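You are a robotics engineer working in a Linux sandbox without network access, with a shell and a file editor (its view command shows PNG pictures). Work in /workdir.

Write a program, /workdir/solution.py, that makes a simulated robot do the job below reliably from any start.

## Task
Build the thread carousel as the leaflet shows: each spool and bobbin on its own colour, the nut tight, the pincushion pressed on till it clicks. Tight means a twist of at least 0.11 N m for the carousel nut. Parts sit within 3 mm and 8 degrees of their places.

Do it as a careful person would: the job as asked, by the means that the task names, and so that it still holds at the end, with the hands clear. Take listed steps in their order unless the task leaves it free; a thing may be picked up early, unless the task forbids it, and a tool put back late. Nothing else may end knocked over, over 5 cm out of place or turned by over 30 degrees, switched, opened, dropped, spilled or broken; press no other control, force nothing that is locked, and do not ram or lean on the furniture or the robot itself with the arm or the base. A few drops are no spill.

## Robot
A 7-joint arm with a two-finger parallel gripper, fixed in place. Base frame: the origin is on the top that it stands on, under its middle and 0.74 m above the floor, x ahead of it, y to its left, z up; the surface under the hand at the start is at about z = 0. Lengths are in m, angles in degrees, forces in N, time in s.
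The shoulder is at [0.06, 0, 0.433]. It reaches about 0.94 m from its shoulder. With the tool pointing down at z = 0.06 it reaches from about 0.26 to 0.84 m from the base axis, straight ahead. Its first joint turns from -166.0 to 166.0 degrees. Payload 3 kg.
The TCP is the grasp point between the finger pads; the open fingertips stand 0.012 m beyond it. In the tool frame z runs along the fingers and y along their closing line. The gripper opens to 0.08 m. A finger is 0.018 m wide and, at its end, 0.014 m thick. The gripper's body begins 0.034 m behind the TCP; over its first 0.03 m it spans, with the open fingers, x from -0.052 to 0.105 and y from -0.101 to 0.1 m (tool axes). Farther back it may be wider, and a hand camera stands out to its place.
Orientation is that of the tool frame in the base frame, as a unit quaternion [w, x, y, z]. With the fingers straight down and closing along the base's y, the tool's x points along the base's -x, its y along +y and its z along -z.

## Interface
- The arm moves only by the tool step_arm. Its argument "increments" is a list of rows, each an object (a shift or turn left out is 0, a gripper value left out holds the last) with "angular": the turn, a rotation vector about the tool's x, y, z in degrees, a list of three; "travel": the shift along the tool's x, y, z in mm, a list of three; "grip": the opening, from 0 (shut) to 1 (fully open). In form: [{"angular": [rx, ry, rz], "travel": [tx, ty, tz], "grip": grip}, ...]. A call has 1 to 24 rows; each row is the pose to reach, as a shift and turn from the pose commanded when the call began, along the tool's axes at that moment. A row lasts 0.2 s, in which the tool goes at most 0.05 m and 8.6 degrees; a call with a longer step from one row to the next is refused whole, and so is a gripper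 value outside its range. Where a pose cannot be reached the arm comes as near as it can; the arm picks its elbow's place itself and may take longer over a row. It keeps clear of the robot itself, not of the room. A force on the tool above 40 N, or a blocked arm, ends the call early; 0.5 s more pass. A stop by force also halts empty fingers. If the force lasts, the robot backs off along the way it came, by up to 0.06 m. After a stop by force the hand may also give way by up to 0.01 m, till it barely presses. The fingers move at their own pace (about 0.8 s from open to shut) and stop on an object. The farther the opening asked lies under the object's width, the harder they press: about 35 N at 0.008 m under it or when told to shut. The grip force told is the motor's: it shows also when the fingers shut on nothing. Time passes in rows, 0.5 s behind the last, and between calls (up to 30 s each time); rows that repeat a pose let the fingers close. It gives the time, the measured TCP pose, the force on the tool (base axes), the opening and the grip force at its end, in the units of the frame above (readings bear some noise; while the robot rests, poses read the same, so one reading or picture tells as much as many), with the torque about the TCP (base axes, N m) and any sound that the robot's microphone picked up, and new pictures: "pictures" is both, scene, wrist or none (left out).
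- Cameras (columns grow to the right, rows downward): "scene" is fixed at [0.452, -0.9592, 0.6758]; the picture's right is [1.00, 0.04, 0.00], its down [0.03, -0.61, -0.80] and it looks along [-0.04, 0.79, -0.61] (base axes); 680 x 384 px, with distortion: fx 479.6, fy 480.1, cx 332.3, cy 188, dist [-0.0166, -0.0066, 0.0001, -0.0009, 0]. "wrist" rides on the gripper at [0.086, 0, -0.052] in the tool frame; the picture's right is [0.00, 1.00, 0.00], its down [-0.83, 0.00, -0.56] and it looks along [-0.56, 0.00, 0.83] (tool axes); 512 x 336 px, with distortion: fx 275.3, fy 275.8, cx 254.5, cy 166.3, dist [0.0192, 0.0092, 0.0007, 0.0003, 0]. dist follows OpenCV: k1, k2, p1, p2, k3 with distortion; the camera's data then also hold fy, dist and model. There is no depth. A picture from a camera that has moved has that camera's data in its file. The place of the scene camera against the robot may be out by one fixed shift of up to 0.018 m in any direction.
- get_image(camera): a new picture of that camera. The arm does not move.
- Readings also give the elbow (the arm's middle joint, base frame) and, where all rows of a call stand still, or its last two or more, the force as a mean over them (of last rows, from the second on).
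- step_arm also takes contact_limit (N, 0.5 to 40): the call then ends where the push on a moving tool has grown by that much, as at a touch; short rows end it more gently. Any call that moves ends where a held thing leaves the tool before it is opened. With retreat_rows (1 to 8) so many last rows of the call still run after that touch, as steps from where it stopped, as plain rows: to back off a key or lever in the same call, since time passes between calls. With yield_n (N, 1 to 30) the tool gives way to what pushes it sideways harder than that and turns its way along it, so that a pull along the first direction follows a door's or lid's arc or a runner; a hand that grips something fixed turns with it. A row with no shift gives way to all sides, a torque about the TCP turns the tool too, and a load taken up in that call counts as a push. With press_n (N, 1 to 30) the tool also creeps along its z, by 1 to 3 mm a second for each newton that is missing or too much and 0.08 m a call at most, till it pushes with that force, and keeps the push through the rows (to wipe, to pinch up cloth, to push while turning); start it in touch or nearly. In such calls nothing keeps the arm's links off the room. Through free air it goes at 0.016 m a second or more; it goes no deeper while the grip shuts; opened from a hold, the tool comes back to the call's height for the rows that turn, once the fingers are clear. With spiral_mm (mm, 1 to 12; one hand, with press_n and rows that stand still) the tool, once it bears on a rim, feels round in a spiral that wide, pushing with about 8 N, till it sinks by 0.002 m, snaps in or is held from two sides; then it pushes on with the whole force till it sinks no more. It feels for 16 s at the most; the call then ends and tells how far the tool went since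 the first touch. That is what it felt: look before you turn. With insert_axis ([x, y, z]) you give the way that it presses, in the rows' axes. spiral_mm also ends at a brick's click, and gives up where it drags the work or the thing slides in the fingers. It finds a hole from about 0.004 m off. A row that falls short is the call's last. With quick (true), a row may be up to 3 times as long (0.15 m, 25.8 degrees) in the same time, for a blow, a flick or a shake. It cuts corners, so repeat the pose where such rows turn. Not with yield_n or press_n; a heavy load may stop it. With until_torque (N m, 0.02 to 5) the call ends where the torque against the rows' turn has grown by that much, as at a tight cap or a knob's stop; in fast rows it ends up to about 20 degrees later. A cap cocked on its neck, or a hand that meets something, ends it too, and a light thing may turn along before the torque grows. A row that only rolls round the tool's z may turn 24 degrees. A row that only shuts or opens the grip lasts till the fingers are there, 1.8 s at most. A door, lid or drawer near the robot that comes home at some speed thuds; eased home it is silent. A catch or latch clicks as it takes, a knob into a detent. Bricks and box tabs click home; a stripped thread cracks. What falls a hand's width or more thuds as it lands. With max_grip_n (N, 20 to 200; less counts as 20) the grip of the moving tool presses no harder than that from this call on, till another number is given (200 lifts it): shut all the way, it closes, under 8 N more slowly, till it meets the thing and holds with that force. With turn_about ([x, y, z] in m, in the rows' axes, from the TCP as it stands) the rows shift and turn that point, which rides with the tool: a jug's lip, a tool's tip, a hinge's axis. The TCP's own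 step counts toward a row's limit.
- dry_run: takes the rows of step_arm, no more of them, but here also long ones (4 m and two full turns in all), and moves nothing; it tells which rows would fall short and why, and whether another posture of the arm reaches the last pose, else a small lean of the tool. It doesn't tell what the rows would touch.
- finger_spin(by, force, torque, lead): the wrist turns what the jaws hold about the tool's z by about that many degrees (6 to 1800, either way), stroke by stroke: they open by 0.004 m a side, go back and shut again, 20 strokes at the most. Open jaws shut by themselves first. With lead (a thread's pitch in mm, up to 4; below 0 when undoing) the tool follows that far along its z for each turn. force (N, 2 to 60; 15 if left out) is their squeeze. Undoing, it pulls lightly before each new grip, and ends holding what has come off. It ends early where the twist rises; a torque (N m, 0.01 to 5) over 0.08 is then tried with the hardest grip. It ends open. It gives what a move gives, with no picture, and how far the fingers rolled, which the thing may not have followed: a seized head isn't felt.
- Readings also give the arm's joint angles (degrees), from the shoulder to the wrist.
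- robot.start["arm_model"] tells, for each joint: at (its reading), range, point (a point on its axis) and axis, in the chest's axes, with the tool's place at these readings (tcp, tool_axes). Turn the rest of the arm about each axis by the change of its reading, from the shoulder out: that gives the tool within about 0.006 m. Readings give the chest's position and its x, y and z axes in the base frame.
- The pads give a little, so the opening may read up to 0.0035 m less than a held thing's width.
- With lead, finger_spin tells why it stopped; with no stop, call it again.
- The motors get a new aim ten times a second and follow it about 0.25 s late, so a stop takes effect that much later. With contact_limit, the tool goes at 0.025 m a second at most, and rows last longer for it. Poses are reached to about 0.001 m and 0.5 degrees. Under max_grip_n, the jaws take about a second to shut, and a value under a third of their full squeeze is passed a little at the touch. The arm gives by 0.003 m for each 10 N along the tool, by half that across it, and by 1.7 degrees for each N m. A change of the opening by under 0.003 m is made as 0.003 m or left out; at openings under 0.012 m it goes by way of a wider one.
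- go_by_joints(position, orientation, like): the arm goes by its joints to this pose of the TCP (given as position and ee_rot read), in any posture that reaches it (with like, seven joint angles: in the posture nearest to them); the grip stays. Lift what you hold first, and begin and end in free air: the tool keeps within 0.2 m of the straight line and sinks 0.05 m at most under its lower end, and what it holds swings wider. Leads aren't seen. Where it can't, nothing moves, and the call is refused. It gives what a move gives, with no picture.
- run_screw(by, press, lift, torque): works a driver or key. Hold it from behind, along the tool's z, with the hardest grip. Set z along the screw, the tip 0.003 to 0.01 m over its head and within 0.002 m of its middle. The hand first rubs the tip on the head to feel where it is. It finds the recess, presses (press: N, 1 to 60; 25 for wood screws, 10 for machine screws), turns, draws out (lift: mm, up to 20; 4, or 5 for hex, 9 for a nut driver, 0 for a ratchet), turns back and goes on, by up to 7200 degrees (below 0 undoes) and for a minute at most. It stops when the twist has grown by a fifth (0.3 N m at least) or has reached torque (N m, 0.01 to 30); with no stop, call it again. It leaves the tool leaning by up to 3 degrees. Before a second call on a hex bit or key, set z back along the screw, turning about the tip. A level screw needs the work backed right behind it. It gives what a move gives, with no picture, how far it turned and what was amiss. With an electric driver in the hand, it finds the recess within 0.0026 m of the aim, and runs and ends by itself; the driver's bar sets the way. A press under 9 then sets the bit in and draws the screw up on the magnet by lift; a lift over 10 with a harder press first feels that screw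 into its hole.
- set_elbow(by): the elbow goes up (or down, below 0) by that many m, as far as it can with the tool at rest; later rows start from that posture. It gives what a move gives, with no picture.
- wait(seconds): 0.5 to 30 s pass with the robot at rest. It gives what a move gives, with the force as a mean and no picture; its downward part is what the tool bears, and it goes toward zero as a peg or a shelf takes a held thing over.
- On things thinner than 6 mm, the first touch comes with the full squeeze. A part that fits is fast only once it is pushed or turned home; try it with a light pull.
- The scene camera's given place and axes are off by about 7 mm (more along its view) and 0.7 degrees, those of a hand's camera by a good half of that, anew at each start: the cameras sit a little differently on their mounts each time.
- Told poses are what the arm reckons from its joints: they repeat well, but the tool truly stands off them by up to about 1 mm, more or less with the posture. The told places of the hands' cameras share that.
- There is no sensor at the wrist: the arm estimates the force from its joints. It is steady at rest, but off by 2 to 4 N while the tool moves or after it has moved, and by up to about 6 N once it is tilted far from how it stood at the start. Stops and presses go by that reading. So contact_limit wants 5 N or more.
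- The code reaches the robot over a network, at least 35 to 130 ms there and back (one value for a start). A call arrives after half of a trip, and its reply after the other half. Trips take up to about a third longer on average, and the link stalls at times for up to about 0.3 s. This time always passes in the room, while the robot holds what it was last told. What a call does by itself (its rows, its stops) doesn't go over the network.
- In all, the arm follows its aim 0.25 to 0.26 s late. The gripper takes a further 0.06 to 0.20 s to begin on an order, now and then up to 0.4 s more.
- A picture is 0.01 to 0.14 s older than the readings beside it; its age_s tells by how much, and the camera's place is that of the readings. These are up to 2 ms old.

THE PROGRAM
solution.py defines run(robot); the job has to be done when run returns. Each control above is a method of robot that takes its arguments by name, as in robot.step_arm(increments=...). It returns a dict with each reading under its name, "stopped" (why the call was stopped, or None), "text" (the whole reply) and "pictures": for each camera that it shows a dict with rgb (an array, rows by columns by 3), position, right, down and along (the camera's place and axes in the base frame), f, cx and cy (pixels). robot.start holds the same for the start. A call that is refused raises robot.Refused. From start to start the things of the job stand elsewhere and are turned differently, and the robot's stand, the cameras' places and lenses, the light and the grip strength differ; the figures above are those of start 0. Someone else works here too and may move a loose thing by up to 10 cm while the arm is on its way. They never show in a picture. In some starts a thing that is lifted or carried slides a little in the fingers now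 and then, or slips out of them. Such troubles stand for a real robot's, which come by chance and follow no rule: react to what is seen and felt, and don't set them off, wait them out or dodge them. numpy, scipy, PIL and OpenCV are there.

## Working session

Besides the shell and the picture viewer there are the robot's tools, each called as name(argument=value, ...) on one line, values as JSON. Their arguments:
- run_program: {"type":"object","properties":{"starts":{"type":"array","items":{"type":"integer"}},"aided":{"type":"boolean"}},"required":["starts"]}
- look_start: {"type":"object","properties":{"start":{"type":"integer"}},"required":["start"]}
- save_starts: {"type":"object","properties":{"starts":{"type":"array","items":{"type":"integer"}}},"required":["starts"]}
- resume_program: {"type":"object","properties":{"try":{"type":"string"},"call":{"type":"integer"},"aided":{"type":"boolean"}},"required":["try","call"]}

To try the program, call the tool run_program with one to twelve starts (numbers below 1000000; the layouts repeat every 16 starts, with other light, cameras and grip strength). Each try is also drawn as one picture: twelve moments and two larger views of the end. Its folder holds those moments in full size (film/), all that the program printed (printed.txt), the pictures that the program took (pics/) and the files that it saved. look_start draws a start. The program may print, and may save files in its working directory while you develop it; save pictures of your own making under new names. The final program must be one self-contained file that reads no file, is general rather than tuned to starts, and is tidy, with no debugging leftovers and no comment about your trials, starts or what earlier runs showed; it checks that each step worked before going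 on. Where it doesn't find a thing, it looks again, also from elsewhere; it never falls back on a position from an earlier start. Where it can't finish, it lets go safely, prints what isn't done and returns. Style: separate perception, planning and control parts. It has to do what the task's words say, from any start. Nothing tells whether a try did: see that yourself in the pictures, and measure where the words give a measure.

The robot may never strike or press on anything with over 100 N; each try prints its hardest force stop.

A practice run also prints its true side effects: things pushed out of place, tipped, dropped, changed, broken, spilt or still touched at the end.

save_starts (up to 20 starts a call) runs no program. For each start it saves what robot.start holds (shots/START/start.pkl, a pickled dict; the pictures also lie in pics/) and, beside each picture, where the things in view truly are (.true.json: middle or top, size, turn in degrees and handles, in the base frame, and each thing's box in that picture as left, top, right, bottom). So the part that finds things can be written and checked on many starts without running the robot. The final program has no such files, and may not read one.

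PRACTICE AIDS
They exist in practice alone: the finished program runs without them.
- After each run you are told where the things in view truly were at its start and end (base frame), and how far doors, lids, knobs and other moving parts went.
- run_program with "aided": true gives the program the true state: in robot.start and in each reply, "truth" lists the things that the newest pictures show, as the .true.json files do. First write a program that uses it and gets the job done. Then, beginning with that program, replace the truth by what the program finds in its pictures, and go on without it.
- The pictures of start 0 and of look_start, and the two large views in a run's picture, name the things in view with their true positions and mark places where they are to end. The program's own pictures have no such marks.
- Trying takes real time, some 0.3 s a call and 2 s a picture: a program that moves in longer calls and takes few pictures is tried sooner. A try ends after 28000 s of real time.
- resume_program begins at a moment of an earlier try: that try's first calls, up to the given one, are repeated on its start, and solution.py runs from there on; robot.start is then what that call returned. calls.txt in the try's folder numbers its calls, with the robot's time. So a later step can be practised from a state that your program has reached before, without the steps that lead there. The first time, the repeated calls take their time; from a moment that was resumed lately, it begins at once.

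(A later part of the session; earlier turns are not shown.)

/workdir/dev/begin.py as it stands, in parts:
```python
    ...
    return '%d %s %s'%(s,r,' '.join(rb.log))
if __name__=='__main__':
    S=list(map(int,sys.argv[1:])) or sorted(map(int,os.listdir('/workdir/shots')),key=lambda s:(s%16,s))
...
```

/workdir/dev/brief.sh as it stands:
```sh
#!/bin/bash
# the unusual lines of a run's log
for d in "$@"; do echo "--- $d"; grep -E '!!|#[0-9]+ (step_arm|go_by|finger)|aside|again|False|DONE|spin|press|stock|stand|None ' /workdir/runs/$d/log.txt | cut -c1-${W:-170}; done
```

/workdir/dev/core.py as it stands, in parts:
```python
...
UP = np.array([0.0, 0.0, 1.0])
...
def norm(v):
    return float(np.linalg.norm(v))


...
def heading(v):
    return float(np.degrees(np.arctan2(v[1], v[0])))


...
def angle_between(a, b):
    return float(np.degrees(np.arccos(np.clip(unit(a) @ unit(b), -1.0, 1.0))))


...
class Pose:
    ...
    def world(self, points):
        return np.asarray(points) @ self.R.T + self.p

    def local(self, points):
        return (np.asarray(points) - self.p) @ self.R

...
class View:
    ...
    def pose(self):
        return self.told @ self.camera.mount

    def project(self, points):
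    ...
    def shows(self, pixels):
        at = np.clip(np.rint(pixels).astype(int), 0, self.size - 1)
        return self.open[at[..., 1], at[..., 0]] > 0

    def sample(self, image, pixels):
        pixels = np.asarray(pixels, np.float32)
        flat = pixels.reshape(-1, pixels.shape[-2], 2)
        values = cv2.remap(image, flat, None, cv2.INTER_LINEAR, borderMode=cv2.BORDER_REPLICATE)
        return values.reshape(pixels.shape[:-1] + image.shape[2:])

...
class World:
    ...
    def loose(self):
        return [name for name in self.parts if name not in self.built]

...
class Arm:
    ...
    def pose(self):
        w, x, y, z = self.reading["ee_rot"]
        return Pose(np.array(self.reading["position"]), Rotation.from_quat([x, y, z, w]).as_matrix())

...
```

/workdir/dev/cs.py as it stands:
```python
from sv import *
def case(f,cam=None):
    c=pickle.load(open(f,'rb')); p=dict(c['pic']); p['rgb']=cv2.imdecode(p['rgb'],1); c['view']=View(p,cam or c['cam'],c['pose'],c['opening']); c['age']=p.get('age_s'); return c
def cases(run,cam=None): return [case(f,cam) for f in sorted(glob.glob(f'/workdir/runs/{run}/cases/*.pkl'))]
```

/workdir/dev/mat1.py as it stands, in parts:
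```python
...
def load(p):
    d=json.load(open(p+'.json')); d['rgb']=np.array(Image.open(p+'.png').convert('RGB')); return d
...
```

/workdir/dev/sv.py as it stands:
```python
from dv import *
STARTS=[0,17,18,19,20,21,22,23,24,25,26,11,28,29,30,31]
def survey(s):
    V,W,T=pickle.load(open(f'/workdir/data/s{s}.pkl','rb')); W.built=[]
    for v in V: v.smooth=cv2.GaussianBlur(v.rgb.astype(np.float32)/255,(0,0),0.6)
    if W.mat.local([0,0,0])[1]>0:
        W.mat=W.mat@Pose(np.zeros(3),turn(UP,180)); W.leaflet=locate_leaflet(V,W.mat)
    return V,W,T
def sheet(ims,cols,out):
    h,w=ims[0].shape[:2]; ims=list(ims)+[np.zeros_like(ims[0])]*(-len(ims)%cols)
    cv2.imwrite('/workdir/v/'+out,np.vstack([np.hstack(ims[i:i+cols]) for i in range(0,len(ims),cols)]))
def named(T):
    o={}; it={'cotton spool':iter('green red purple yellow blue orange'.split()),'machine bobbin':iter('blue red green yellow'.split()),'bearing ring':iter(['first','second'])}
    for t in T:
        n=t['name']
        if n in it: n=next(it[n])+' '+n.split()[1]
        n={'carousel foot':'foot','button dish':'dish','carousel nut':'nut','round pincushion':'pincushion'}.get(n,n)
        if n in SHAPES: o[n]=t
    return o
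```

run_program(starts=[2004,3046,2008,2009,2010,2011,2013,2014,2015])

```text
start 2004: the program ran to its end; ended at 1414 s after 619 calls; force stops 0; side effects: none; picture: runs/037_start2004/film.png
truly, at the start (base frame, m): carousel foot middle [0.434, -0.284, 0.085], turned -46.0 degrees; bearing ring middle [0.193, -0.107, 0.012], turned -69.0 degrees; bearing ring middle [0.202, -0.238, 0.01], turned 134.0 degrees; large tier middle [0.598, -0.362, 0.039], turned -46.0 degrees; cotton spool middle [0.405, -0.407, 0.029], turned -22.0 degrees; cotton spool middle [0.364, -0.352, 0.029], turned -23.0 degrees; cotton spool middle [0.149, -0.173, 0.029], turned -103.0 degrees; cotton spool middle [0.265, -0.186, 0.029], turned 34.0 degrees; cotton spool middle [0.357, 0.019, 0.029], turned 133.0 degrees; cotton spool middle [0.418, -0.038, 0.029], turned -136.0 degrees; small tier middle [0.437, -0.135, 0.026], turned -46.0 degrees; machine bobbin middle [0.557, -0.466, 0.014], turned -50.0 degrees; machine bobbin middle [0.353, -0.2, 0.014], turned -152.0 degrees; machine bobbin middle [0.324, -0.377, 0.006], turned -92.0 degrees; machine bobbin middle [0.62, -0.605, 0.006], turned 138.0 degrees; button dish middle [0.284, -0.325, 0.012], turned 152.0 degrees
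truly, at the end (base frame, m): carousel foot middle [0.434, -0.284, 0.085], turned -46.0 degrees; large tier middle [0.434, -0.284, 0.063], turned 59.0 degrees; cotton spool middle [0.387, -0.256, 0.061], turned -134.0 degrees; cotton spool middle [0.482, -0.312, 0.061], turned -123.0 degrees; cotton spool middle [0.433, -0.339, 0.061], turned -126.0 degrees; cotton spool middle [0.435, -0.229, 0.061], turned -167.0 degrees; cotton spool middle [0.386, -0.31, 0.061], turned -97.0 degrees; cotton spool middle [0.482, -0.257, 0.061], turned -157.0 degrees; small tier middle [0.434, -0.284, 0.12], turned -130.0 degrees; machine bobbin middle [0.457, -0.257, 0.116], turned -61.0 degrees; machine bobbin middle [0.406, -0.261, 0.116], turned -172.0 degrees; machine bobbin middle [0.461, -0.307, 0.116], turned -2.0 degrees; machine bobbin middle [0.411, -0.312, 0.116], turned -103.0 degrees; button dish middle [0.434, -0.284, 0.144], turned 63.0 degrees; carousel nut middle [0.434, -0.284, 0.166], turned 172.0 degrees; round pincushion middle [0.434, -0.284, 0.191], turned 122.0 degrees

start 3046: the program ran to its end; ended at 1291 s after 564 calls; force stops 0; side effects: none; picture: runs/037_start3046/film.png
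truly, at the start (base frame, m): carousel foot middle [0.46, 0.253, 0.085], turned 0.0 degrees; bearing ring middle [0.255, 0.115, 0.009], turned 72.0 degrees; bearing ring middle [0.34, 0.218, 0.012], turned 0.0 degrees; large tier middle [0.63, 0.318, 0.039], turned 0.0 degrees; cotton spool middle [0.369, 0.084, 0.014], turned -3.0 degrees; cotton spool middle [0.243, 0.247, 0.029], turned -96.0 degrees; cotton spool middle [0.276, 0.199, 0.029], turned -91.0 degrees; cotton spool middle [0.181, 0.22, 0.029], turned 29.0 degrees; cotton spool middle [0.127, 0.328, 0.029], turned -90.0 degrees; cotton spool middle [0.242, 0.346, 0.029], turned 177.0 degrees; small tier middle [0.355, 0.358, 0.026], turned 0.0 degrees; machine bobbin middle [0.734, 0.208, 0.014], turned 93.0 degrees; machine bobbin middle [0.8, 0.168, 0.014], turned 6.0 degrees; machine bobbin middle [0.482, 0.134, 0.014], turned 23.0 degrees; machine bobbin middle [0.827, 0.308, 0.01], turned 85.0 degrees; button dish middle [0.475, 0.373, 0.014], turned 0.0 degrees
truly, at the end (base frame, m): carousel foot middle [0.46, 0.253, 0.085], turned -1.0 degrees; large tier middle [0.46, 0.253, 0.063], turned 114.0 degrees; cotton spool middle [0.41, 0.231, 0.061], turned -42.0 degrees; cotton spool middle [0.511, 0.275, 0.061], turned 169.0 degrees; cotton spool middle [0.505, 0.22, 0.061], turned -168.0 degrees; cotton spool middle [0.416, 0.285, 0.061], turned -178.0 degrees; cotton spool middle [0.454, 0.198, 0.061], turned -77.0 degrees; cotton spool middle [0.467, 0.308, 0.061], turned -110.0 degrees; small tier middle [0.46, 0.253, 0.12], turned 4.0 degrees; machine bobbin middle [0.425, 0.251, 0.116], turned 17.0 degrees; machine bobbin middle [0.463, 0.218, 0.116], turned 108.0 degrees; machine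 bobbin middle [0.458, 0.289, 0.116], turned -144.0 degrees; machine bobbin middle [0.497, 0.256, 0.116], turned -109.0 degrees; button dish middle [0.46, 0.253, 0.144], turned -86.0 degrees; carousel nut middle [0.46, 0.253, 0.166], turned 174.0 degrees; round pincushion middle [0.46, 0.253, 0.191], turned -90.0 degrees

start 2008: the program ran to its end; ended at 1327 s after 596 calls; force stops 0; side effects: none; picture: runs/037_start2008/film.png
truly, at the start (base frame, m): carousel foot middle [0.525, 0.252, 0.085], turned -1.0 degrees; bearing ring middle [0.243, 0.185, 0.012], turned 5.0 degrees; bearing ring middle [0.515, 0.132, 0.012], turned 136.0 degrees; large tier middle [0.696, 0.315, 0.039], turned -1.0 degrees; cotton spool middle [0.585, 0.082, 0.014], turned -6.0 degrees; cotton spool middle [0.328, 0.235, 0.029], turned -102.0 degrees; cotton spool middle [0.417, 0.226, 0.029], turned -179.0 degrees; cotton spool middle [0.328, 0.35, 0.029], turned 149.0 degrees; cotton spool middle [0.23, 0.312, 0.029], turned -74.0 degrees; small tier middle [0.422, 0.359, 0.026], turned -1.0 degrees; machine bobbin middle [0.824, 0.196, 0.014], turned 179.0 degrees; machine bobbin middle [0.652, 0.204, 0.014], turned -151.0 degrees; machine bobbin middle [0.885, 0.157, 0.006], turned 16.0 degrees; machine bobbin middle [0.702, 0.11, 0.01], turned -157.0 degrees; button dish middle [0.525, 0.401, 0.014], turned -73.0 degrees; carousel nut middle [0.832, 0.347, 0.023], turned -142.0 degrees
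truly, at the end (base frame, m): large tier middle [0.526, 0.252, 0.063], turned 4.0 degrees; cotton spool middle [0.523, 0.307, 0.061], turned 48.0 degrees; cotton spool middle [0.53, 0.197, 0.061], turned 3.0 degrees; cotton spool middle [0.48, 0.222, 0.061], turned -9.0 degrees; cotton spool middle [0.571, 0.282, 0.061], turned -156.0 degrees; cotton spool middle [0.477, 0.276, 0.061], turned -98.0 degrees; cotton spool middle [0.576, 0.228, 0.061], turned -151.0 degrees; small tier middle [0.526, 0.252, 0.12], turned -47.0 degrees; machine bobbin middle [0.502, 0.278, 0.116], turned 33.0 degrees; machine bobbin middle [0.5, 0.227, 0.116], turned 161.0 degrees; machine bobbin middle [0.552, 0.276, 0.116], turned 40.0 degrees; machine bobbin middle [0.551, 0.226, 0.116], turned 139.0 degrees; button dish middle [0.526, 0.252, 0.144], turned -80.0 degrees; carousel nut middle [0.526, 0.252, 0.166], turned -139.0 degrees; round pincushion middle [0.526, 0.252, 0.191], turned -60.0 degrees; carousel project board middle [0.526, 0.272, 0.013], turned -1.0 degrees

start 2009: the program ran to its end; ended at 1297 s after 471 calls; force stops 0; side effects: none; picture: runs/037_start2009/film.png
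truly, at the start (base frame, m): carousel foot middle [0.482, 0.11, 0.085], turned 2.0 degrees; bearing ring middle [0.535, -0.017, 0.012], turned -23.0 degrees; bearing ring middle [0.349, 0.1, 0.012], turned 62.0 degrees; large tier middle [0.65, 0.181, 0.039], turned 2.0 degrees; cotton spool middle [0.575, 0.037, 0.029], turned 84.0 degrees; cotton spool middle [0.255, 0.1, 0.029], turned 77.0 degrees; cotton spool middle [0.193, 0.008, 0.029], turned -175.0 degrees; cotton spool middle [0.266, -0.064, 0.014], turned 175.0 degrees; cotton spool middle [0.283, 0.244, 0.029], turned -75.0 degrees; small tier middle [0.374, 0.211, 0.026], turned 2.0 degrees; machine bobbin middle [0.834, 0.24, 0.011], turned 102.0 degrees; machine bobbin middle [0.488, -0.032, 0.006], turned 96.0 degrees; machine bobbin middle [0.724, 0.059, 0.014], turned -154.0 degrees; machine bobbin middle [0.614, -0.032, 0.01], turned -176.0 degrees; button dish middle [0.483, 0.252, 0.014], turned -13.0 degrees; carousel nut middle [0.815, 0.102, 0.023], turned -158.0 degrees
truly, at the end (base frame, m): carousel foot middle [0.482, 0.11, 0.085], turned 2.0 degrees; large tier middle [0.483, 0.11, 0.063], turned 27.0 degrees; cotton spool middle [0.458, 0.159, 0.061], turned -98.0 degrees; cotton spool middle [0.508, 0.06, 0.061], turned 34.0 degrees; cotton spool middle [0.453, 0.063, 0.061], turned 72.0 degrees; cotton spool middle [0.513, 0.155, 0.061], turned 117.0 degrees; cotton spool middle [0.428, 0.113, 0.061], turned -167.0 degrees; cotton spool middle [0.537, 0.106, 0.061], turned 30.0 degrees; small tier middle [0.482, 0.11, 0.12], turned -93.0 degrees; machine bobbin middle [0.344, 0.0, 0.014], turned -73.0 degrees; machine bobbin middle [0.446, 0.112, 0.116], turned 2.0 degrees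; machine bobbin middle [0.724, 0.059, 0.014], turned -154.0 degrees; machine bobbin middle [0.48, 0.074, 0.116], turned 108.0 degrees; button dish middle [0.483, 0.252, 0.014], turned -13.0 degrees; carousel nut middle [0.815, 0.102, 0.023], turned -158.0 degrees; round pincushion middle [0.78, 0.195, 0.028], turned 2.0 degrees

start 2010: the program ran to its end; ended at 1386 s after 599 calls; force stops 0; side effects: none; picture: runs/037_start2010/film.png
truly, at the start (base frame, m): carousel foot middle [0.46, 0.253, 0.085], turned 0.0 degrees; bearing ring middle [0.448, 0.109, 0.008], turned 29.0 degrees; bearing ring middle [0.237, 0.124, 0.012], turned -85.0 degrees; large tier middle [0.63, 0.318, 0.039], turned 0.0 degrees; cotton spool middle [0.394, 0.08, 0.014], turned 178.0 degrees; cotton spool middle [0.324, 0.152, 0.029], turned -14.0 degrees; cotton spool middle [0.268, 0.19, 0.029], turned -87.0 degrees; cotton spool middle [0.17, 0.204, 0.029], turned 6.0 degrees; cotton spool middle [0.247, 0.339, 0.029], turned -14.0 degrees; cotton spool middle [0.173, 0.306, 0.029], turned 16.0 degrees; small tier middle [0.355, 0.358, 0.026], turned 0.0 degrees; machine bobbin middle [0.714, 0.136, 0.014], turned -154.0 degrees; machine bobbin middle [0.672, 0.432, 0.01], turned -23.0 degrees; machine bobbin middle [0.551, 0.192, 0.014], turned 19.0 degrees; machine bobbin middle [0.784, 0.342, 0.014], turned -66.0 degrees; button dish middle [0.475, 0.373, 0.014], turned 0.0 degrees
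truly, at the end (base frame, m): carousel foot middle [0.46, 0.253, 0.085], turned 0.0 degrees; large tier middle [0.46, 0.253, 0.063], turned -21.0 degrees; cotton spool middle [0.48, 0.305, 0.061], turned -171.0 degrees; cotton spool middle [0.44, 0.202, 0.061], turned 164.0 degrees; cotton spool middle [0.405, 0.245, 0.061], turned 62.0 degrees; cotton spool middle [0.515, 0.262, 0.061], turned 14.0 degrees; cotton spool middle [0.426, 0.296, 0.061], turned -95.0 degrees; cotton spool middle [0.494, 0.21, 0.061], turned 75.0 degrees; small tier middle [0.46, 0.253, 0.12], turned 160.0 degrees; machine bobbin middle [0.494, 0.24, 0.116], turned -95.0 degrees; machine bobbin middle [0.473, 0.287, 0.116], turned 103.0 degrees; machine bobbin middle [0.448, 0.219, 0.116], turned -72.0 degrees; machine bobbin middle [0.427, 0.265, 0.116], turned -87.0 degrees; button dish middle [0.46, 0.253, 0.144], turned -20.0 degrees; carousel nut middle [0.46, 0.253, 0.166], turned -59.0 degrees; round pincushion middle [0.46, 0.253, 0.191], turned 98.0 degrees

start 2011: the program ran to its end; ended at 1288 s after 586 calls; force stops 0; side effects: none; picture: runs/037_start2011/film.png
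truly, at the start (base frame, m): carousel foot middle [0.1, 0.309, 0.083], turned -83.0 degrees; bearing ring middle [0.244, 0.352, 0.012], turned -117.0 degrees; bearing ring middle [0.238, 0.503, 0.012], turned 175.0 degrees; large tier middle [0.318, 0.17, 0.039], turned -90.0 degrees; cotton spool middle [0.197, 0.559, 0.029], turned -134.0 degrees; cotton spool middle [0.258, 0.453, 0.029], turned 167.0 degrees; cotton spool middle [0.109, 0.441, 0.021], turned -107.0 degrees; cotton spool middle [0.09, 0.513, 0.014], turned -83.0 degrees; cotton spool middle [0.388, 0.641, 0.029], turned 16.0 degrees; cotton spool middle [0.305, 0.64, 0.029], turned 176.0 degrees; small tier middle [0.358, 0.445, 0.026], turned -90.0 degrees; machine bobbin middle [0.433, 0.166, 0.01], turned 62.0 degrees; machine bobbin middle [0.44, 0.059, 0.01], turned 96.0 degrees; machine bobbin middle [0.234, 0.068, 0.014], turned 96.0 degrees; machine bobbin middle [0.259, 0.315, 0.014], turned -82.0 degrees; button dish middle [0.373, 0.325, 0.014], turned -90.0 degrees
truly, at the end (base frame, m): carousel foot middle [0.195, 0.381, 0.085], turned -162.0 degrees; large tier middle [0.195, 0.381, 0.062], turned -52.0 degrees; cotton spool middle [0.238, 0.415, 0.06], turned -96.0 degrees; cotton spool middle [0.151, 0.347, 0.06], turned 124.0 degrees; cotton spool middle [0.144, 0.402, 0.06], turned 40.0 degrees; cotton spool middle [0.246, 0.36, 0.06], turned -9.0 degrees; cotton spool middle [0.187, 0.435, 0.06], turned -56.0 degrees; cotton spool middle [0.202, 0.326, 0.06], turned -76.0 degrees; small tier middle [0.194, 0.381, 0.119], turned -42.0 degrees; machine bobbin middle [0.168, 0.406, 0.115], turned 60.0 degrees; machine bobbin middle [0.17, 0.355, 0.115], turned 164.0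 degrees; machine bobbin middle [0.218, 0.408, 0.115], turned 132.0 degrees; machine bobbin middle [0.221, 0.357, 0.115], turned -65.0 degrees; button dish middle [0.195, 0.381, 0.143], turned -33.0 degrees; carousel nut middle [0.195, 0.381, 0.166], turned -95.0 degrees; round pincushion middle [0.195, 0.381, 0.19], turned -134.0 degrees

start 2013: the program ran to its end; ended at 1434 s after 638 calls; force stops 0; side effects: none; picture: runs/037_start2013/film.png
truly, at the start (base frame, m): carousel foot middle [0.51, 0.203, 0.085], turned 0.0 degrees; bearing ring middle [0.338, 0.084, 0.012], turned -164.0 degrees; bearing ring middle [0.497, 0.088, 0.012], turned -66.0 degrees; large tier middle [0.68, 0.268, 0.039], turned 0.0 degrees; cotton spool middle [0.437, 0.058, 0.021], turned -105.0 degrees; cotton spool middle [0.222, 0.11, 0.029], turned -103.0 degrees; cotton spool middle [0.573, 0.103, 0.029], turned -43.0 degrees; cotton spool middle [0.396, 0.169, 0.029], turned 111.0 degrees; cotton spool middle [0.325, 0.259, 0.029], turned 0.0 degrees; cotton spool middle [0.237, 0.307, 0.029], turned -122.0 degrees; small tier middle [0.405, 0.308, 0.026], turned 0.0 degrees; machine bobbin middle [0.673, 0.39, 0.01], turned -174.0 degrees; machine bobbin middle [0.769, 0.06, 0.006], turned -147.0 degrees; machine bobbin middle [0.565, 0.349, 0.014], turned -147.0 degrees; machine bobbin middle [0.73, 0.089, 0.014], turned -13.0 degrees; button dish middle [0.525, 0.323, 0.014], turned 0.0 degrees
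truly, at the end (base frame, m): carousel foot middle [0.51, 0.203, 0.085], turned -1.0 degrees; large tier middle [0.51, 0.203, 0.063], turned -11.0 degrees; cotton spool middle [0.52, 0.257, 0.061], turned -48.0 degrees; cotton spool middle [0.499, 0.149, 0.061], turned 177.0 degrees; cotton spool middle [0.457, 0.185, 0.061], turned -175.0 degrees; cotton spool middle [0.562, 0.221, 0.061], turned 130.0 degrees; cotton spool middle [0.468, 0.239, 0.061], turned 128.0 degrees; cotton spool middle [0.551, 0.167, 0.061], turned 157.0 degrees; small tier middle [0.51, 0.203, 0.12], turned 0.0 degrees; machine bobbin middle [0.473, 0.203, 0.116], turned -60.0 degrees; machine bobbin middle [0.509, 0.167, 0.116], turned 52.0 degrees; machine bobbin middle [0.51, 0.239, 0.116], turned -96.0 degrees; machine bobbin middle [0.545, 0.203, 0.116], turned -82.0 degrees; button dish middle [0.51, 0.203, 0.144], turned -99.0 degrees; carousel nut middle [0.51, 0.203, 0.166], turned 110.0 degrees; round pincushion middle [0.51, 0.203, 0.191], turned -56.0 degrees

start 2014: the program ran to its end; ended at 1236 s after 561 calls; force stops 0; side effects: none; picture: runs/037_start2014/film.png
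truly, at the start (base frame, m): carousel foot middle [0.487, 0.262, 0.085], turned 0.0 degrees; bearing ring middle [0.23, 0.147, 0.012], turned -25.0 degrees; bearing ring middle [0.291, 0.238, 0.012], turned -155.0 degrees; large tier middle [0.657, 0.326, 0.039], turned 0.0 degrees; cotton spool middle [0.577, 0.167, 0.029], turned -28.0 degrees; cotton spool middle [0.449, 0.161, 0.029], turned 86.0 degrees; cotton spool middle [0.344, 0.114, 0.021], turned -38.0 degrees; cotton spool middle [0.212, 0.211, 0.029], turned 179.0 degrees; cotton spool middle [0.349, 0.272, 0.029], turned 74.0 degrees; cotton spool middle [0.24, 0.38, 0.029], turned -149.0 degrees; small tier middle [0.382, 0.367, 0.026], turned 0.0 degrees; machine bobbin middle [0.272, 0.118, 0.01], turned 0.0 degrees; machine bobbin middle [0.686, 0.217, 0.014], turned -112.0 degrees; machine bobbin middle [0.764, 0.237, 0.014], turned 144.0 degrees; machine bobbin middle [0.817, 0.192, 0.018], turned 57.0 degrees; button dish middle [0.502, 0.382, 0.014], turned 0.0 degrees
truly, at the end (base frame, m): carousel foot middle [0.487, 0.262, 0.085], turned -1.0 degrees; large tier middle [0.488, 0.262, 0.063], turned -130.0 degrees; cotton spool middle [0.529, 0.227, 0.061], turned 152.0 degrees; cotton spool middle [0.446, 0.298, 0.061], turned -154.0 degrees; cotton spool middle [0.498, 0.317, 0.061], turned 72.0 degrees; cotton spool middle [0.478, 0.208, 0.061], turned 79.0 degrees; cotton spool middle [0.54, 0.281, 0.061], turned 163.0 degrees; cotton spool middle [0.436, 0.244, 0.061], turned -9.0 degrees; small tier middle [0.488, 0.262, 0.12], turned 43.0 degrees; machine bobbin middle [0.462, 0.238, 0.116], turned 13.0 degrees; machine bobbin middle [0.513, 0.236, 0.116], turned -59.0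 degrees; machine bobbin middle [0.463, 0.289, 0.116], turned 47.0 degrees; machine bobbin middle [0.514, 0.287, 0.116], turned -103.0 degrees; button dish middle [0.488, 0.262, 0.144], turned -10.0 degrees; carousel nut middle [0.487, 0.262, 0.166], turned -38.0 degrees; round pincushion middle [0.487, 0.262, 0.191], turned -68.0 degrees

start 2015: the program ran to its end; ended at 1534 s after 673 calls; force stops 0; side effects: none; picture: runs/037_start2015/film.png
truly, at the start (base frame, m): carousel foot middle [0.452, 0.156, 0.085], turned 88.0 degrees; bearing ring middle [0.309, 0.2, 0.012], turned -100.0 degrees; bearing ring middle [0.553, 0.199, 0.012], turned 126.0 degrees; large tier middle [0.63, 0.318, 0.039], turned 0.0 degrees; cotton spool middle [0.267, 0.086, 0.014], turned -1.0 degrees; cotton spool middle [0.202, 0.104, 0.024], turned 92.0 degrees; cotton spool middle [0.253, 0.182, 0.029], turned 55.0 degrees; cotton spool middle [0.25, 0.248, 0.029], turned -60.0 degrees; cotton spool middle [0.217, 0.409, 0.029], turned 118.0 degrees; cotton spool middle [0.133, 0.353, 0.029], turned -73.0 degrees; small tier middle [0.355, 0.358, 0.026], turned 0.0 degrees; machine bobbin middle [0.516, 0.324, 0.014], turned 48.0 degrees; machine bobbin middle [0.804, 0.283, 0.014], turned -145.0 degrees; machine bobbin middle [0.686, 0.196, 0.014], turned -120.0 degrees; machine bobbin middle [0.743, 0.297, 0.014], turned 31.0 degrees; button dish middle [0.475, 0.373, 0.014], turned 0.0 degrees
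truly, at the end (base frame, m): carousel foot middle [0.429, 0.255, 0.085], turned -86.0 degrees; large tier middle [0.429, 0.255, 0.062], turned -4.0 degrees; cotton spool middle [0.432, 0.31, 0.06], turned -19.0 degrees; cotton spool middle [0.425, 0.2, 0.06], turned -129.0 degrees; cotton spool middle [0.379, 0.231, 0.06], turned -149.0 degrees; cotton spool middle [0.478, 0.279, 0.06], turned -55.0 degrees; cotton spool middle [0.474, 0.224, 0.06], turned 23.0 degrees; small tier middle [0.429, 0.255, 0.119], turned -103.0 degrees; machine bobbin middle [0.437, 0.29, 0.115], turned 70.0 degrees; machine bobbin middle [0.464, 0.247, 0.115], turned -23.0 degrees; machine bobbin middle [0.421, 0.22, 0.115], turned 50.0 degrees; button dish middle [0.429, 0.255, 0.143], turned 65.0 degrees; carousel nut middle [0.429, 0.255, 0.166], turned 171.0 degrees; round pincushion middle [0.429, 0.255, 0.19], turned 165.0 degrees; carousel project board middle [0.46, 0.273, 0.012], turned 0.0 degrees; leaflet middle [0.381, 0.579, 0.133], turned -1.0 degrees
```

```bash
cd /workdir; awk '/== green bobbin/{f=1} f' runs/037_start2009/log.txt | cut -c1-160 | head -70; W=130 dev/brief.sh 037_start2004 037_start3046 037_start2008 037_start2010 037_start2011 037_start2013 037_start2014 037_start2015 | grep -vE ' spin | press|finger_spin|stock|stand|heard: (thud|snap)|DONE'
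```

```text
 737 == green bobbin #421
 740  inspect green bobbin [724.5  60.1  13.4] tilt 1 err -
 745 == aside green bobbin #425
 847 !! green bobbin: there is no way to take the green bobbin
 847 == green bobbin #425
 856  inspect green bobbin [724.1  59.6  14.5] tilt 1 err -
 861 == aside green bobbin #429
 936 !! green bobbin: there is no way to take the green bobbin
 936 == green bobbin #429
 944  inspect green bobbin [724.1  59.8  14.3] tilt 1 err -
 947 == aside green bobbin #433
 996 !! green bobbin: there is no way to take the green bobbin
 996 == green bobbin #433
1003  inspect green bobbin [724.3  59.6  14.5] tilt 2 err -
1007 == aside green bobbin #437
1059 !! green bobbin: there is no way to take the green bobbin
1059 == green bobbin #437
1067  inspect green bobbin [724.3  59.9  13.7] tilt 1 err -
1070 == aside green bobbin #441
1119 !! green bobbin: there is no way to take the green bobbin
1119 == green bobbin #441
1126  inspect green bobbin [724.4  59.9  13.5] tilt 1 err -
1129 == aside green bobbin #445
1173 !! green bobbin: there is no way to take the green bobbin
1173 == green bobbin #445
1180  inspect green bobbin [724.2  60.   13.8] tilt 1 err -
1183 == aside green bobbin #449
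1227 !! green bobbin: there is no way to take the green bobbin
1227 == green bobbin #449
1234  inspect green bobbin [724.4  60.   13.4] tilt 1 err -
1237 == aside green bobbin #453
1281 !! green bobbin: there is no way to take the green bobbin
1281 == green bobbin #453
1289  inspect green bobbin [724.2  60.2  13.3] tilt 1 err -
1292 == aside green bobbin #457
1336 !! green bobbin: there is no way to take the green bobbin
1336 == green bobbin #457
1344  inspect green bobbin [724.2  59.9  14. ] tilt 1 err -
1346 == aside green bobbin #461
1392 !! green bobbin: there is no way to take the green bobbin
1392 == green bobbin #461
1400  inspect green bobbin [724.5  60.   13.8] tilt 0 err -
1402 == aside green bobbin #465
1444 !! green bobbin: there is no way to take the green bobbin
1444 == green bobbin #465
1452  inspect green bobbin [724.2  59.8  14.3] tilt 1 err -
1455 == aside green bobbin #469
1503 !! green bobbin: there is no way to take the green bobbin
1503 !! Stopped: no attempt at the green bobbin succeeded.
1510 !! Not done: green bobbin, blue bobbin, dish, nut, pincushion
--- 037_start2004
 166  find again dish #30
 200  found again dish [ 283.2 -324.5   12.5]
 200  find again yellow bobbin #42
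 229  found again yellow bobbin [ 619.7 -604.5    6.3]
 240  find again dish #72
 246  found again dish [ 283.3 -324.9   13.2]
 530    #272 go_by_joints stopped: the held thing left the tool; the commanded pose is now the measured one heard: None F [-0.2, 1
 530 !! blue spool: the blue spool slipped out of the fingers
 538 == aside blue spool #282
--- 037_start3046
 168 == aside yellow bobbin #33
--- 037_start2008
 187 == aside yellow bobbin #33
 229 == aside green bobbin #55
 297 !! green bobbin: there is no way to take the green bobbin
 297 == aside green bobbin #61
 378  find again red bobbin #119
 382  found again red bobbin [651.7 203.9  13.8]
 905 == aside nut #514
--- 037_start2010
 165  find again second ring #32
 173  found again second ring [448.  108.9   8.3]
 201 == aside nut #36
 886 == aside nut #500
1186 == aside pincushion #555
--- 037_start2011
 175 == aside second ring #32
 187  confirm None None #40
 187 !! foot: the second ring has moved
 197 == aside foot #44
--- 037_start2013
 790 == aside nut #474
 854 == aside nut #494
 881 == aside nut #513
 913 == aside nut #535
1224 == aside pincushion #593
--- 037_start2014
 746 == aside nut #460
1072 == aside pincushion #516
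--- 037_start2015
 193 == aside foot #33
 228 == aside red spool #52
 466    #204 step_arm stopped: stopped in row 6: the held thing left the tool; the commanded pose is now the measured one heard: N
 466 !! yellow spool: the yellow spool slipped out of the fingers
 511  confirm None None #242
 511 !! green spool: the green spool has moved
 758 !! yellow bobbin: the fingers did not close on the yellow bobbin
1041 !! nut: the nut did not run down its thread
1041 !! nut: the nut slipped out of the fingers
1051 == aside nut #593
```

```bash
cd /workdir/dev; export OMP_NUM_THREADS=1 OPENBLAS_NUM_THREADS=1; cat one.py; python3 one.py "037_start2009:425:green bobbin" "037_start2009:423:green bobbin"; python3 - <<'EOF'
from core import *
import pickle
w,cam,sc,held=pickle.load(open('/workdir/runs/037_start2009/state_425.pkl','rb'))
for n in w.loose(): print(n,(1e3*w.mat.local(w.parts[n].p)).round(1),round(angle_between(w.parts[n].axis,UP)))
print(w.mat.p,heading(w.mat.R[:,0]),1e3*w.mat.local(w.parts['foot'].p))
w,cam,sc,held=pickle.load(open('/workdir/runs/037_start2008/state_55.pkl','rb'))
for n in w.loose(): print(n,(1e3*w.mat.local(w.parts[n].p)).round(1),round(angle_between(w.parts[n].axis,UP)))
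EOF
```

```text
from cs import *
# one.py run:call:name ... draws the believed pose, and a refit
ims=[]
for a in sys.argv[1:]:
    run,n,name=a.split(':'); c=case(f'/workdir/runs/{run}/cases/{int(n):04d}.pkl'); W=c['world']; v=c['view']
    held=c['held'] is not None and c['held'].name==name
    p=c['pose']@c['held'].pose if held else W.parts[name]
    f=Finder(W,name,[v],aloft=held or name in W.built); s=f.judge(p); q=f.fitted(p,(1.5,1.5,1.5,3,3,10),rough=1.5*MM); t=f.judge(q)
    print(a,c['stack'][3:7],'p%.2f e%.2f s%.1f'%(s.paint,s.edges,s.seen),'-> p%.2f e%.2f'%(t.paint,t.edges),((q.p-p.p)*1e3).round(1))
    ims+=[cv2.resize(v.rgb[...,::-1],(384,252)),cv2.resize(draw(v,SHAPES[name],p,252,pad=25),(384,252))]
sheet(ims,4 if len(ims)>2 else 2,'a.png')
037_start2009:425:green bobbin ['look_at', 'views_of', 'inspect', 'g'] p0.98 e0.69 s2.7 -> p0.98 e0.81 [-0.3 -0.2 -0.2]
037_start2009:423:green bobbin ['look_at', 'views_of', 'inspect', 'g'] p0.98 e0.74 s2.4 -> p1.00 e0.83 [ 0.2 -0.2 -0.3]
pincushion [301.5  53.2  28.1] 0
dish [  6.1 121.6  14.1] 0
nut [333.2 -40.9  23. ] 0
green bobbin [240.9 -80.6  13.4] 1
blue bobbin [-142.2 -124.1   16.7] 34
[0.48043822 0.13060119 0.        ] 2.399999999997599 [  0.90645664 -19.7893713   84.99338312]
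large tier [169.6  46.9  39.3] 0
small tier [-105.5   88.    26.1] 0
pincushion [ 237.6 -159.3   24.9] 19
dish [ -3.8 131.7  14.1] 0
red spool [-234.9 -173.5   14.5] 90
orange spool [-297.2   38.4   29.1] 0
yellow spool [-108.8  -45.3   29. ] 0
green spool [  61.9 -187.    14.5] 90
blue spool [-200.    78.2   29.1] 0
purple spool [-198.   -37.1   29. ] 0
nut [305.3  80.8  23. ] 0
red bobbin [126.3 -64.2  13.9] 0
green bobbin [ 360.7 -108.6    5.9] 0
blue bobbin [299.8 -70.7  13.9] 0
first ring [-282.   -88.8   12. ] 0
second ring [  -8.5 -137.8   12. ] 0
yellow bobbin [-144.5 -124.8   16.1] 7
```

View /workdir/v/a.png

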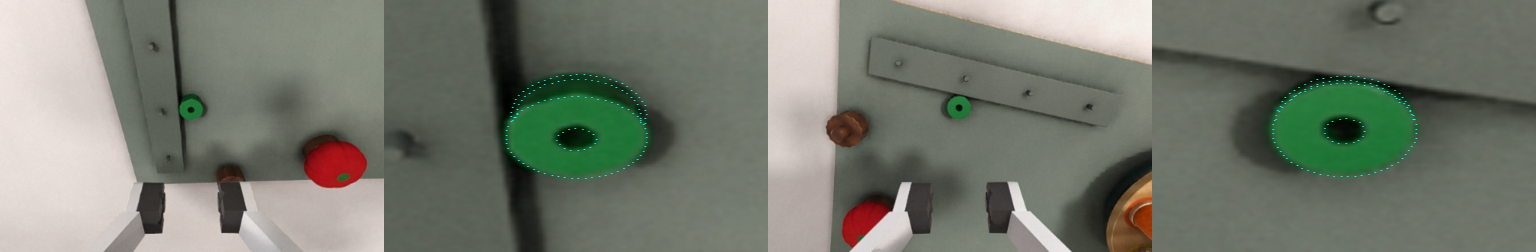

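```bash
cd /workdir/dev; export OMP_NUM_THREADS=1 OPENBLAS_NUM_THREADS=1; cat cs.py | head -30; cat > rack.py <<'EOF'
from cs import *
import glob,os
def stock(run):
    n=int([l for l in open(f'/workdir/runs/{run}/log.txt') if 'stock' in l][0].split('#')[1].split()[0])
    W,cam,_,_=pickle.load(open(f'/workdir/runs/{run}/state_{n}.pkl','rb')); V=[]
    for f in sorted(glob.glob(f'/workdir/runs/{run}/cases/*.pkl')):
        if int(os.path.basename(f)[:4])<=n: v=case(f)['view']; v.camera=cam; V.append(v)
    return W,V
RUNS=[f'031_start{s}' for s in (2000,2001,2002,2003,2007)]+[f'037_start{s}' for s in (2004,3046,2008,2009,2010,2011,2013,2014,2015)]
if __name__=='__main__':
  ims=[]
  for run in RUNS:
    W,V=stock(run); x,y=np.meshgrid(np.arange(70,350,.6),np.arange(-65,-150,-.6)); g=W.mat.world(np.dstack([x,y,0*x+18])*MM)
    c=W.mat.world([.21,-.104,.018]); v=max(V,key=lambda v:v.shows(v.project(g[::10,::10])).mean()**3/norm(v.pose.p-c))
    im=v.sample(v.rgb,v.project(g))[...,::-1].astype(float); im=np.clip(im*110/np.median(im),0,255).astype(np.uint8).copy()
    P=lambda a,b:(int((a-70)/.6),int((-65-b)/.6))
    for a in (98,322):
        for b in (-87,-121): cv2.drawMarker(im,P(a,b),(0,0,255),cv2.MARKER_CROSS,9)
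    cv2.putText(im,run[-4:],(2,12),0,.45,(255,255,0)); ims.append(im)
  sheet(ims,3,'a.png')
EOF
python3 rack.py
```

```text
from sv import *
def case(f,cam=None):
    c=pickle.load(open(f,'rb')); p=dict(c['pic']); p['rgb']=cv2.imdecode(p['rgb'],1); c['view']=View(p,cam or c['cam'],c['pose'],c['opening']); c['age']=p.get('age_s'); return c
def cases(run,cam=None): return [case(f,cam) for f in sorted(glob.glob(f'/workdir/runs/{run}/cases/*.pkl'))]
```

View /workdir/v/a.png

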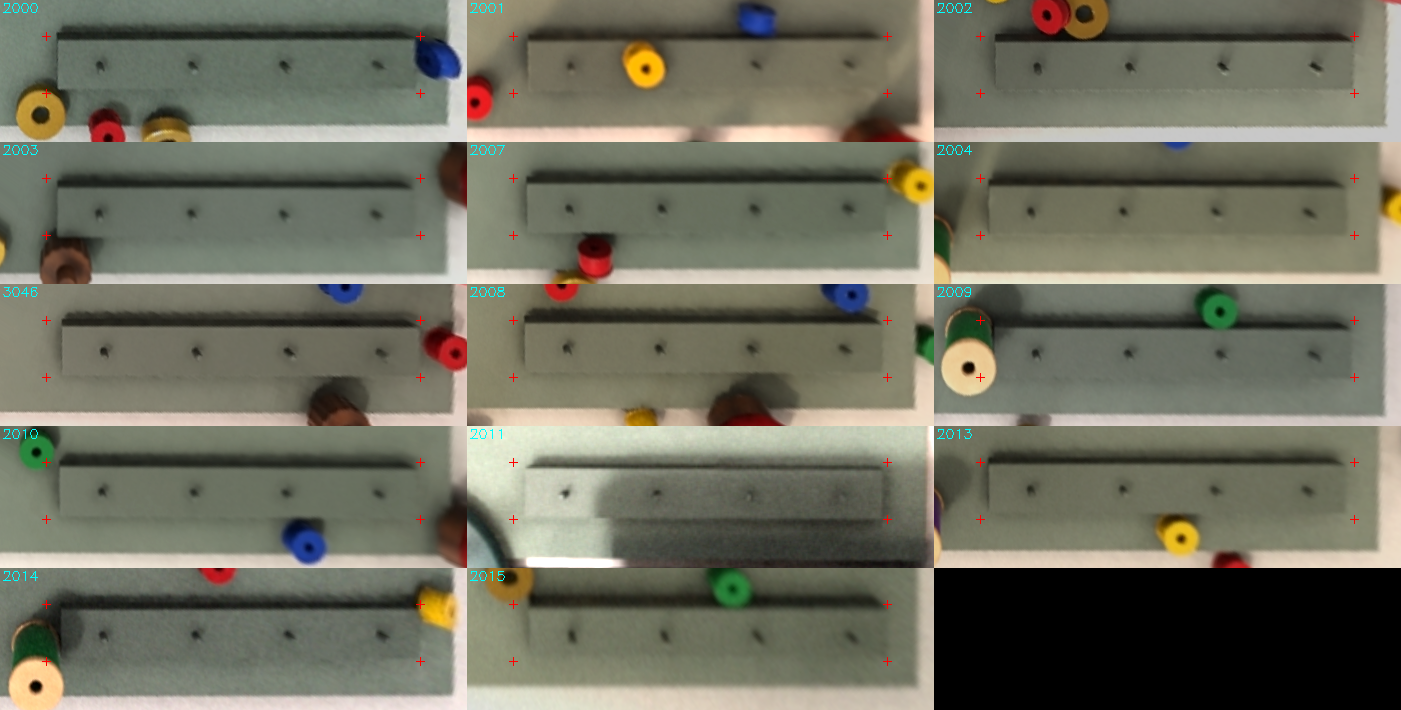

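```bash
cd /workdir/dev; export OMP_NUM_THREADS=1 OPENBLAS_NUM_THREADS=1; grep -l 'project board' ../shots/*/pics/*.true.json | head -2; python3 - <<'EOF'
import json,glob
for f in glob.glob('/workdir/shots/*/pics/*.true.json')[:400]:
    t=json.load(open(f)); t=t if isinstance(t,list) else t.get('things',t)
    b=[x for x in t if 'board' in x['name']]
    if b: print(b[0]); break
EOF
python3 - <<'EOF'
from rack import *
def edge(W,V,axis,pos,span,z,lo,hi):
    out=[]
    for v in V[2:]:
        s=np.arange(pos-14,pos+14,.25); t=np.linspace(lo,hi,60); A,B=np.meshgrid(s,t)
        g=W.mat.world((np.dstack([A,B,0*A+z]) if axis==0 else np.dstack([B,A,0*A+z]))*MM); px=v.project(g)
        ok=v.shows(px).all(1)&(v.pose.local(g)[...,2]>.05).all(1)
        eye=W.mat.local(v.pose.p)[axis]*1e3
        if ok.sum()<25 or (eye-pos)*span>0: continue   # only edges whose side face is hidden
        prof=np.median(v.sample(v.smooth.mean(2),px)[ok],0); d=np.abs(np.gradient(prof)); out.append(s[d.argmax()])
    return np.median(out) if out else np.nan
R=[]
for run in RUNS:
    W,V=stock(run)
    r=[edge(W,V,0,-345,-1,8,-120,120),edge(W,V,0,345,1,8,-120,120),edge(W,V,1,-145,-1,8,-300,300),edge(W,V,1,145,1,8,-300,300),
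       edge(W,V,0,105,-1,18,-116,-93),edge(W,V,0,319,1,18,-116,-93),edge(W,V,1,-119,-1,18,110,315),edge(W,V,1,-90,1,18,110,315)]
    R.append(r); print(run[-4:],np.round(r,1),(1e3*W.mat.local(W.parts['foot'].p)[:2]).round(1))
print(np.nanmedian(R,0))
EOF
```

```text
../shots/1048/pics/000_scene.true.json
../shots/1048/pics/000_wrist.true.json
{'name': 'carousel project board', 'centre': [0.46, 0.273, 0.013], 'size': [0.7, 0.3, 0.025], 'yaw': 0.0, 'tilt': 0, 'foot_top_z': [0.0, 0.025], 'box': [327, -9, 524, 252]}
2000 [-349.8  348.2 -146.2  151.1  104.5  320.2 -122.5    nan] [ -1.2 -18.3]
2001 [-347.4  350.2 -148.8  148.8  106.9  323.  -121.8  -89.5] [  1.2 -19.9]
2002 [-348.   350.2 -147.2  150.2  106.5  322.2 -118.8    nan] [  0.8 -19.3]
2003 [-349.2  349.2 -148.   148.2  101.8  319.8 -122.     nan] [ -0.2 -20.8]
2007 [-351.8  350.  -149.6  150.   105.2  331.9 -120.4    nan] [  0.  -20.6]
2004 [-350.6  347.8 -148.5  149.2  102.5  317.9 -120.2  -92. ] [ -2.2 -19.8]
3046 [-350.2  351.1 -147.8  149.8  107.   324.5 -119.5    nan] [  1.9 -19.2]
2008 [-351.   349.  -147.4  151.6  104.5  319.2 -118.2    nan] [ -0.6 -17.7]
2009 [-348.   350.5 -149.2  148.2   96.   321.  -121.2    nan] [  1.1 -20.5]
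2010 [-350.2  350.1 -148.6  150.1  105.5  323.5 -120.2  -90.8] [  0.3 -19.3]
2011 [-350.8  350.2 -152.2  150.   104.2  323.  -121.     nan] [  30.8 -169.6]
2013 [-354.6  346.2 -147.5  150.5  102.9  317.  -123.9  -90.5] [ -2.8 -18.6]
2014 [-349.8  350.6 -148.8  150.   106.4  322.8 -119.5    nan] [  1. -20.]
2015 [-345.2  350.9 -148.5  150.8  103.2  322.5 -119.5    nan] [  -5.6 -115.5]
[-350.      350.1875 -148.5     150.      104.5     322.375  -120.3125
  -90.625 ]
```

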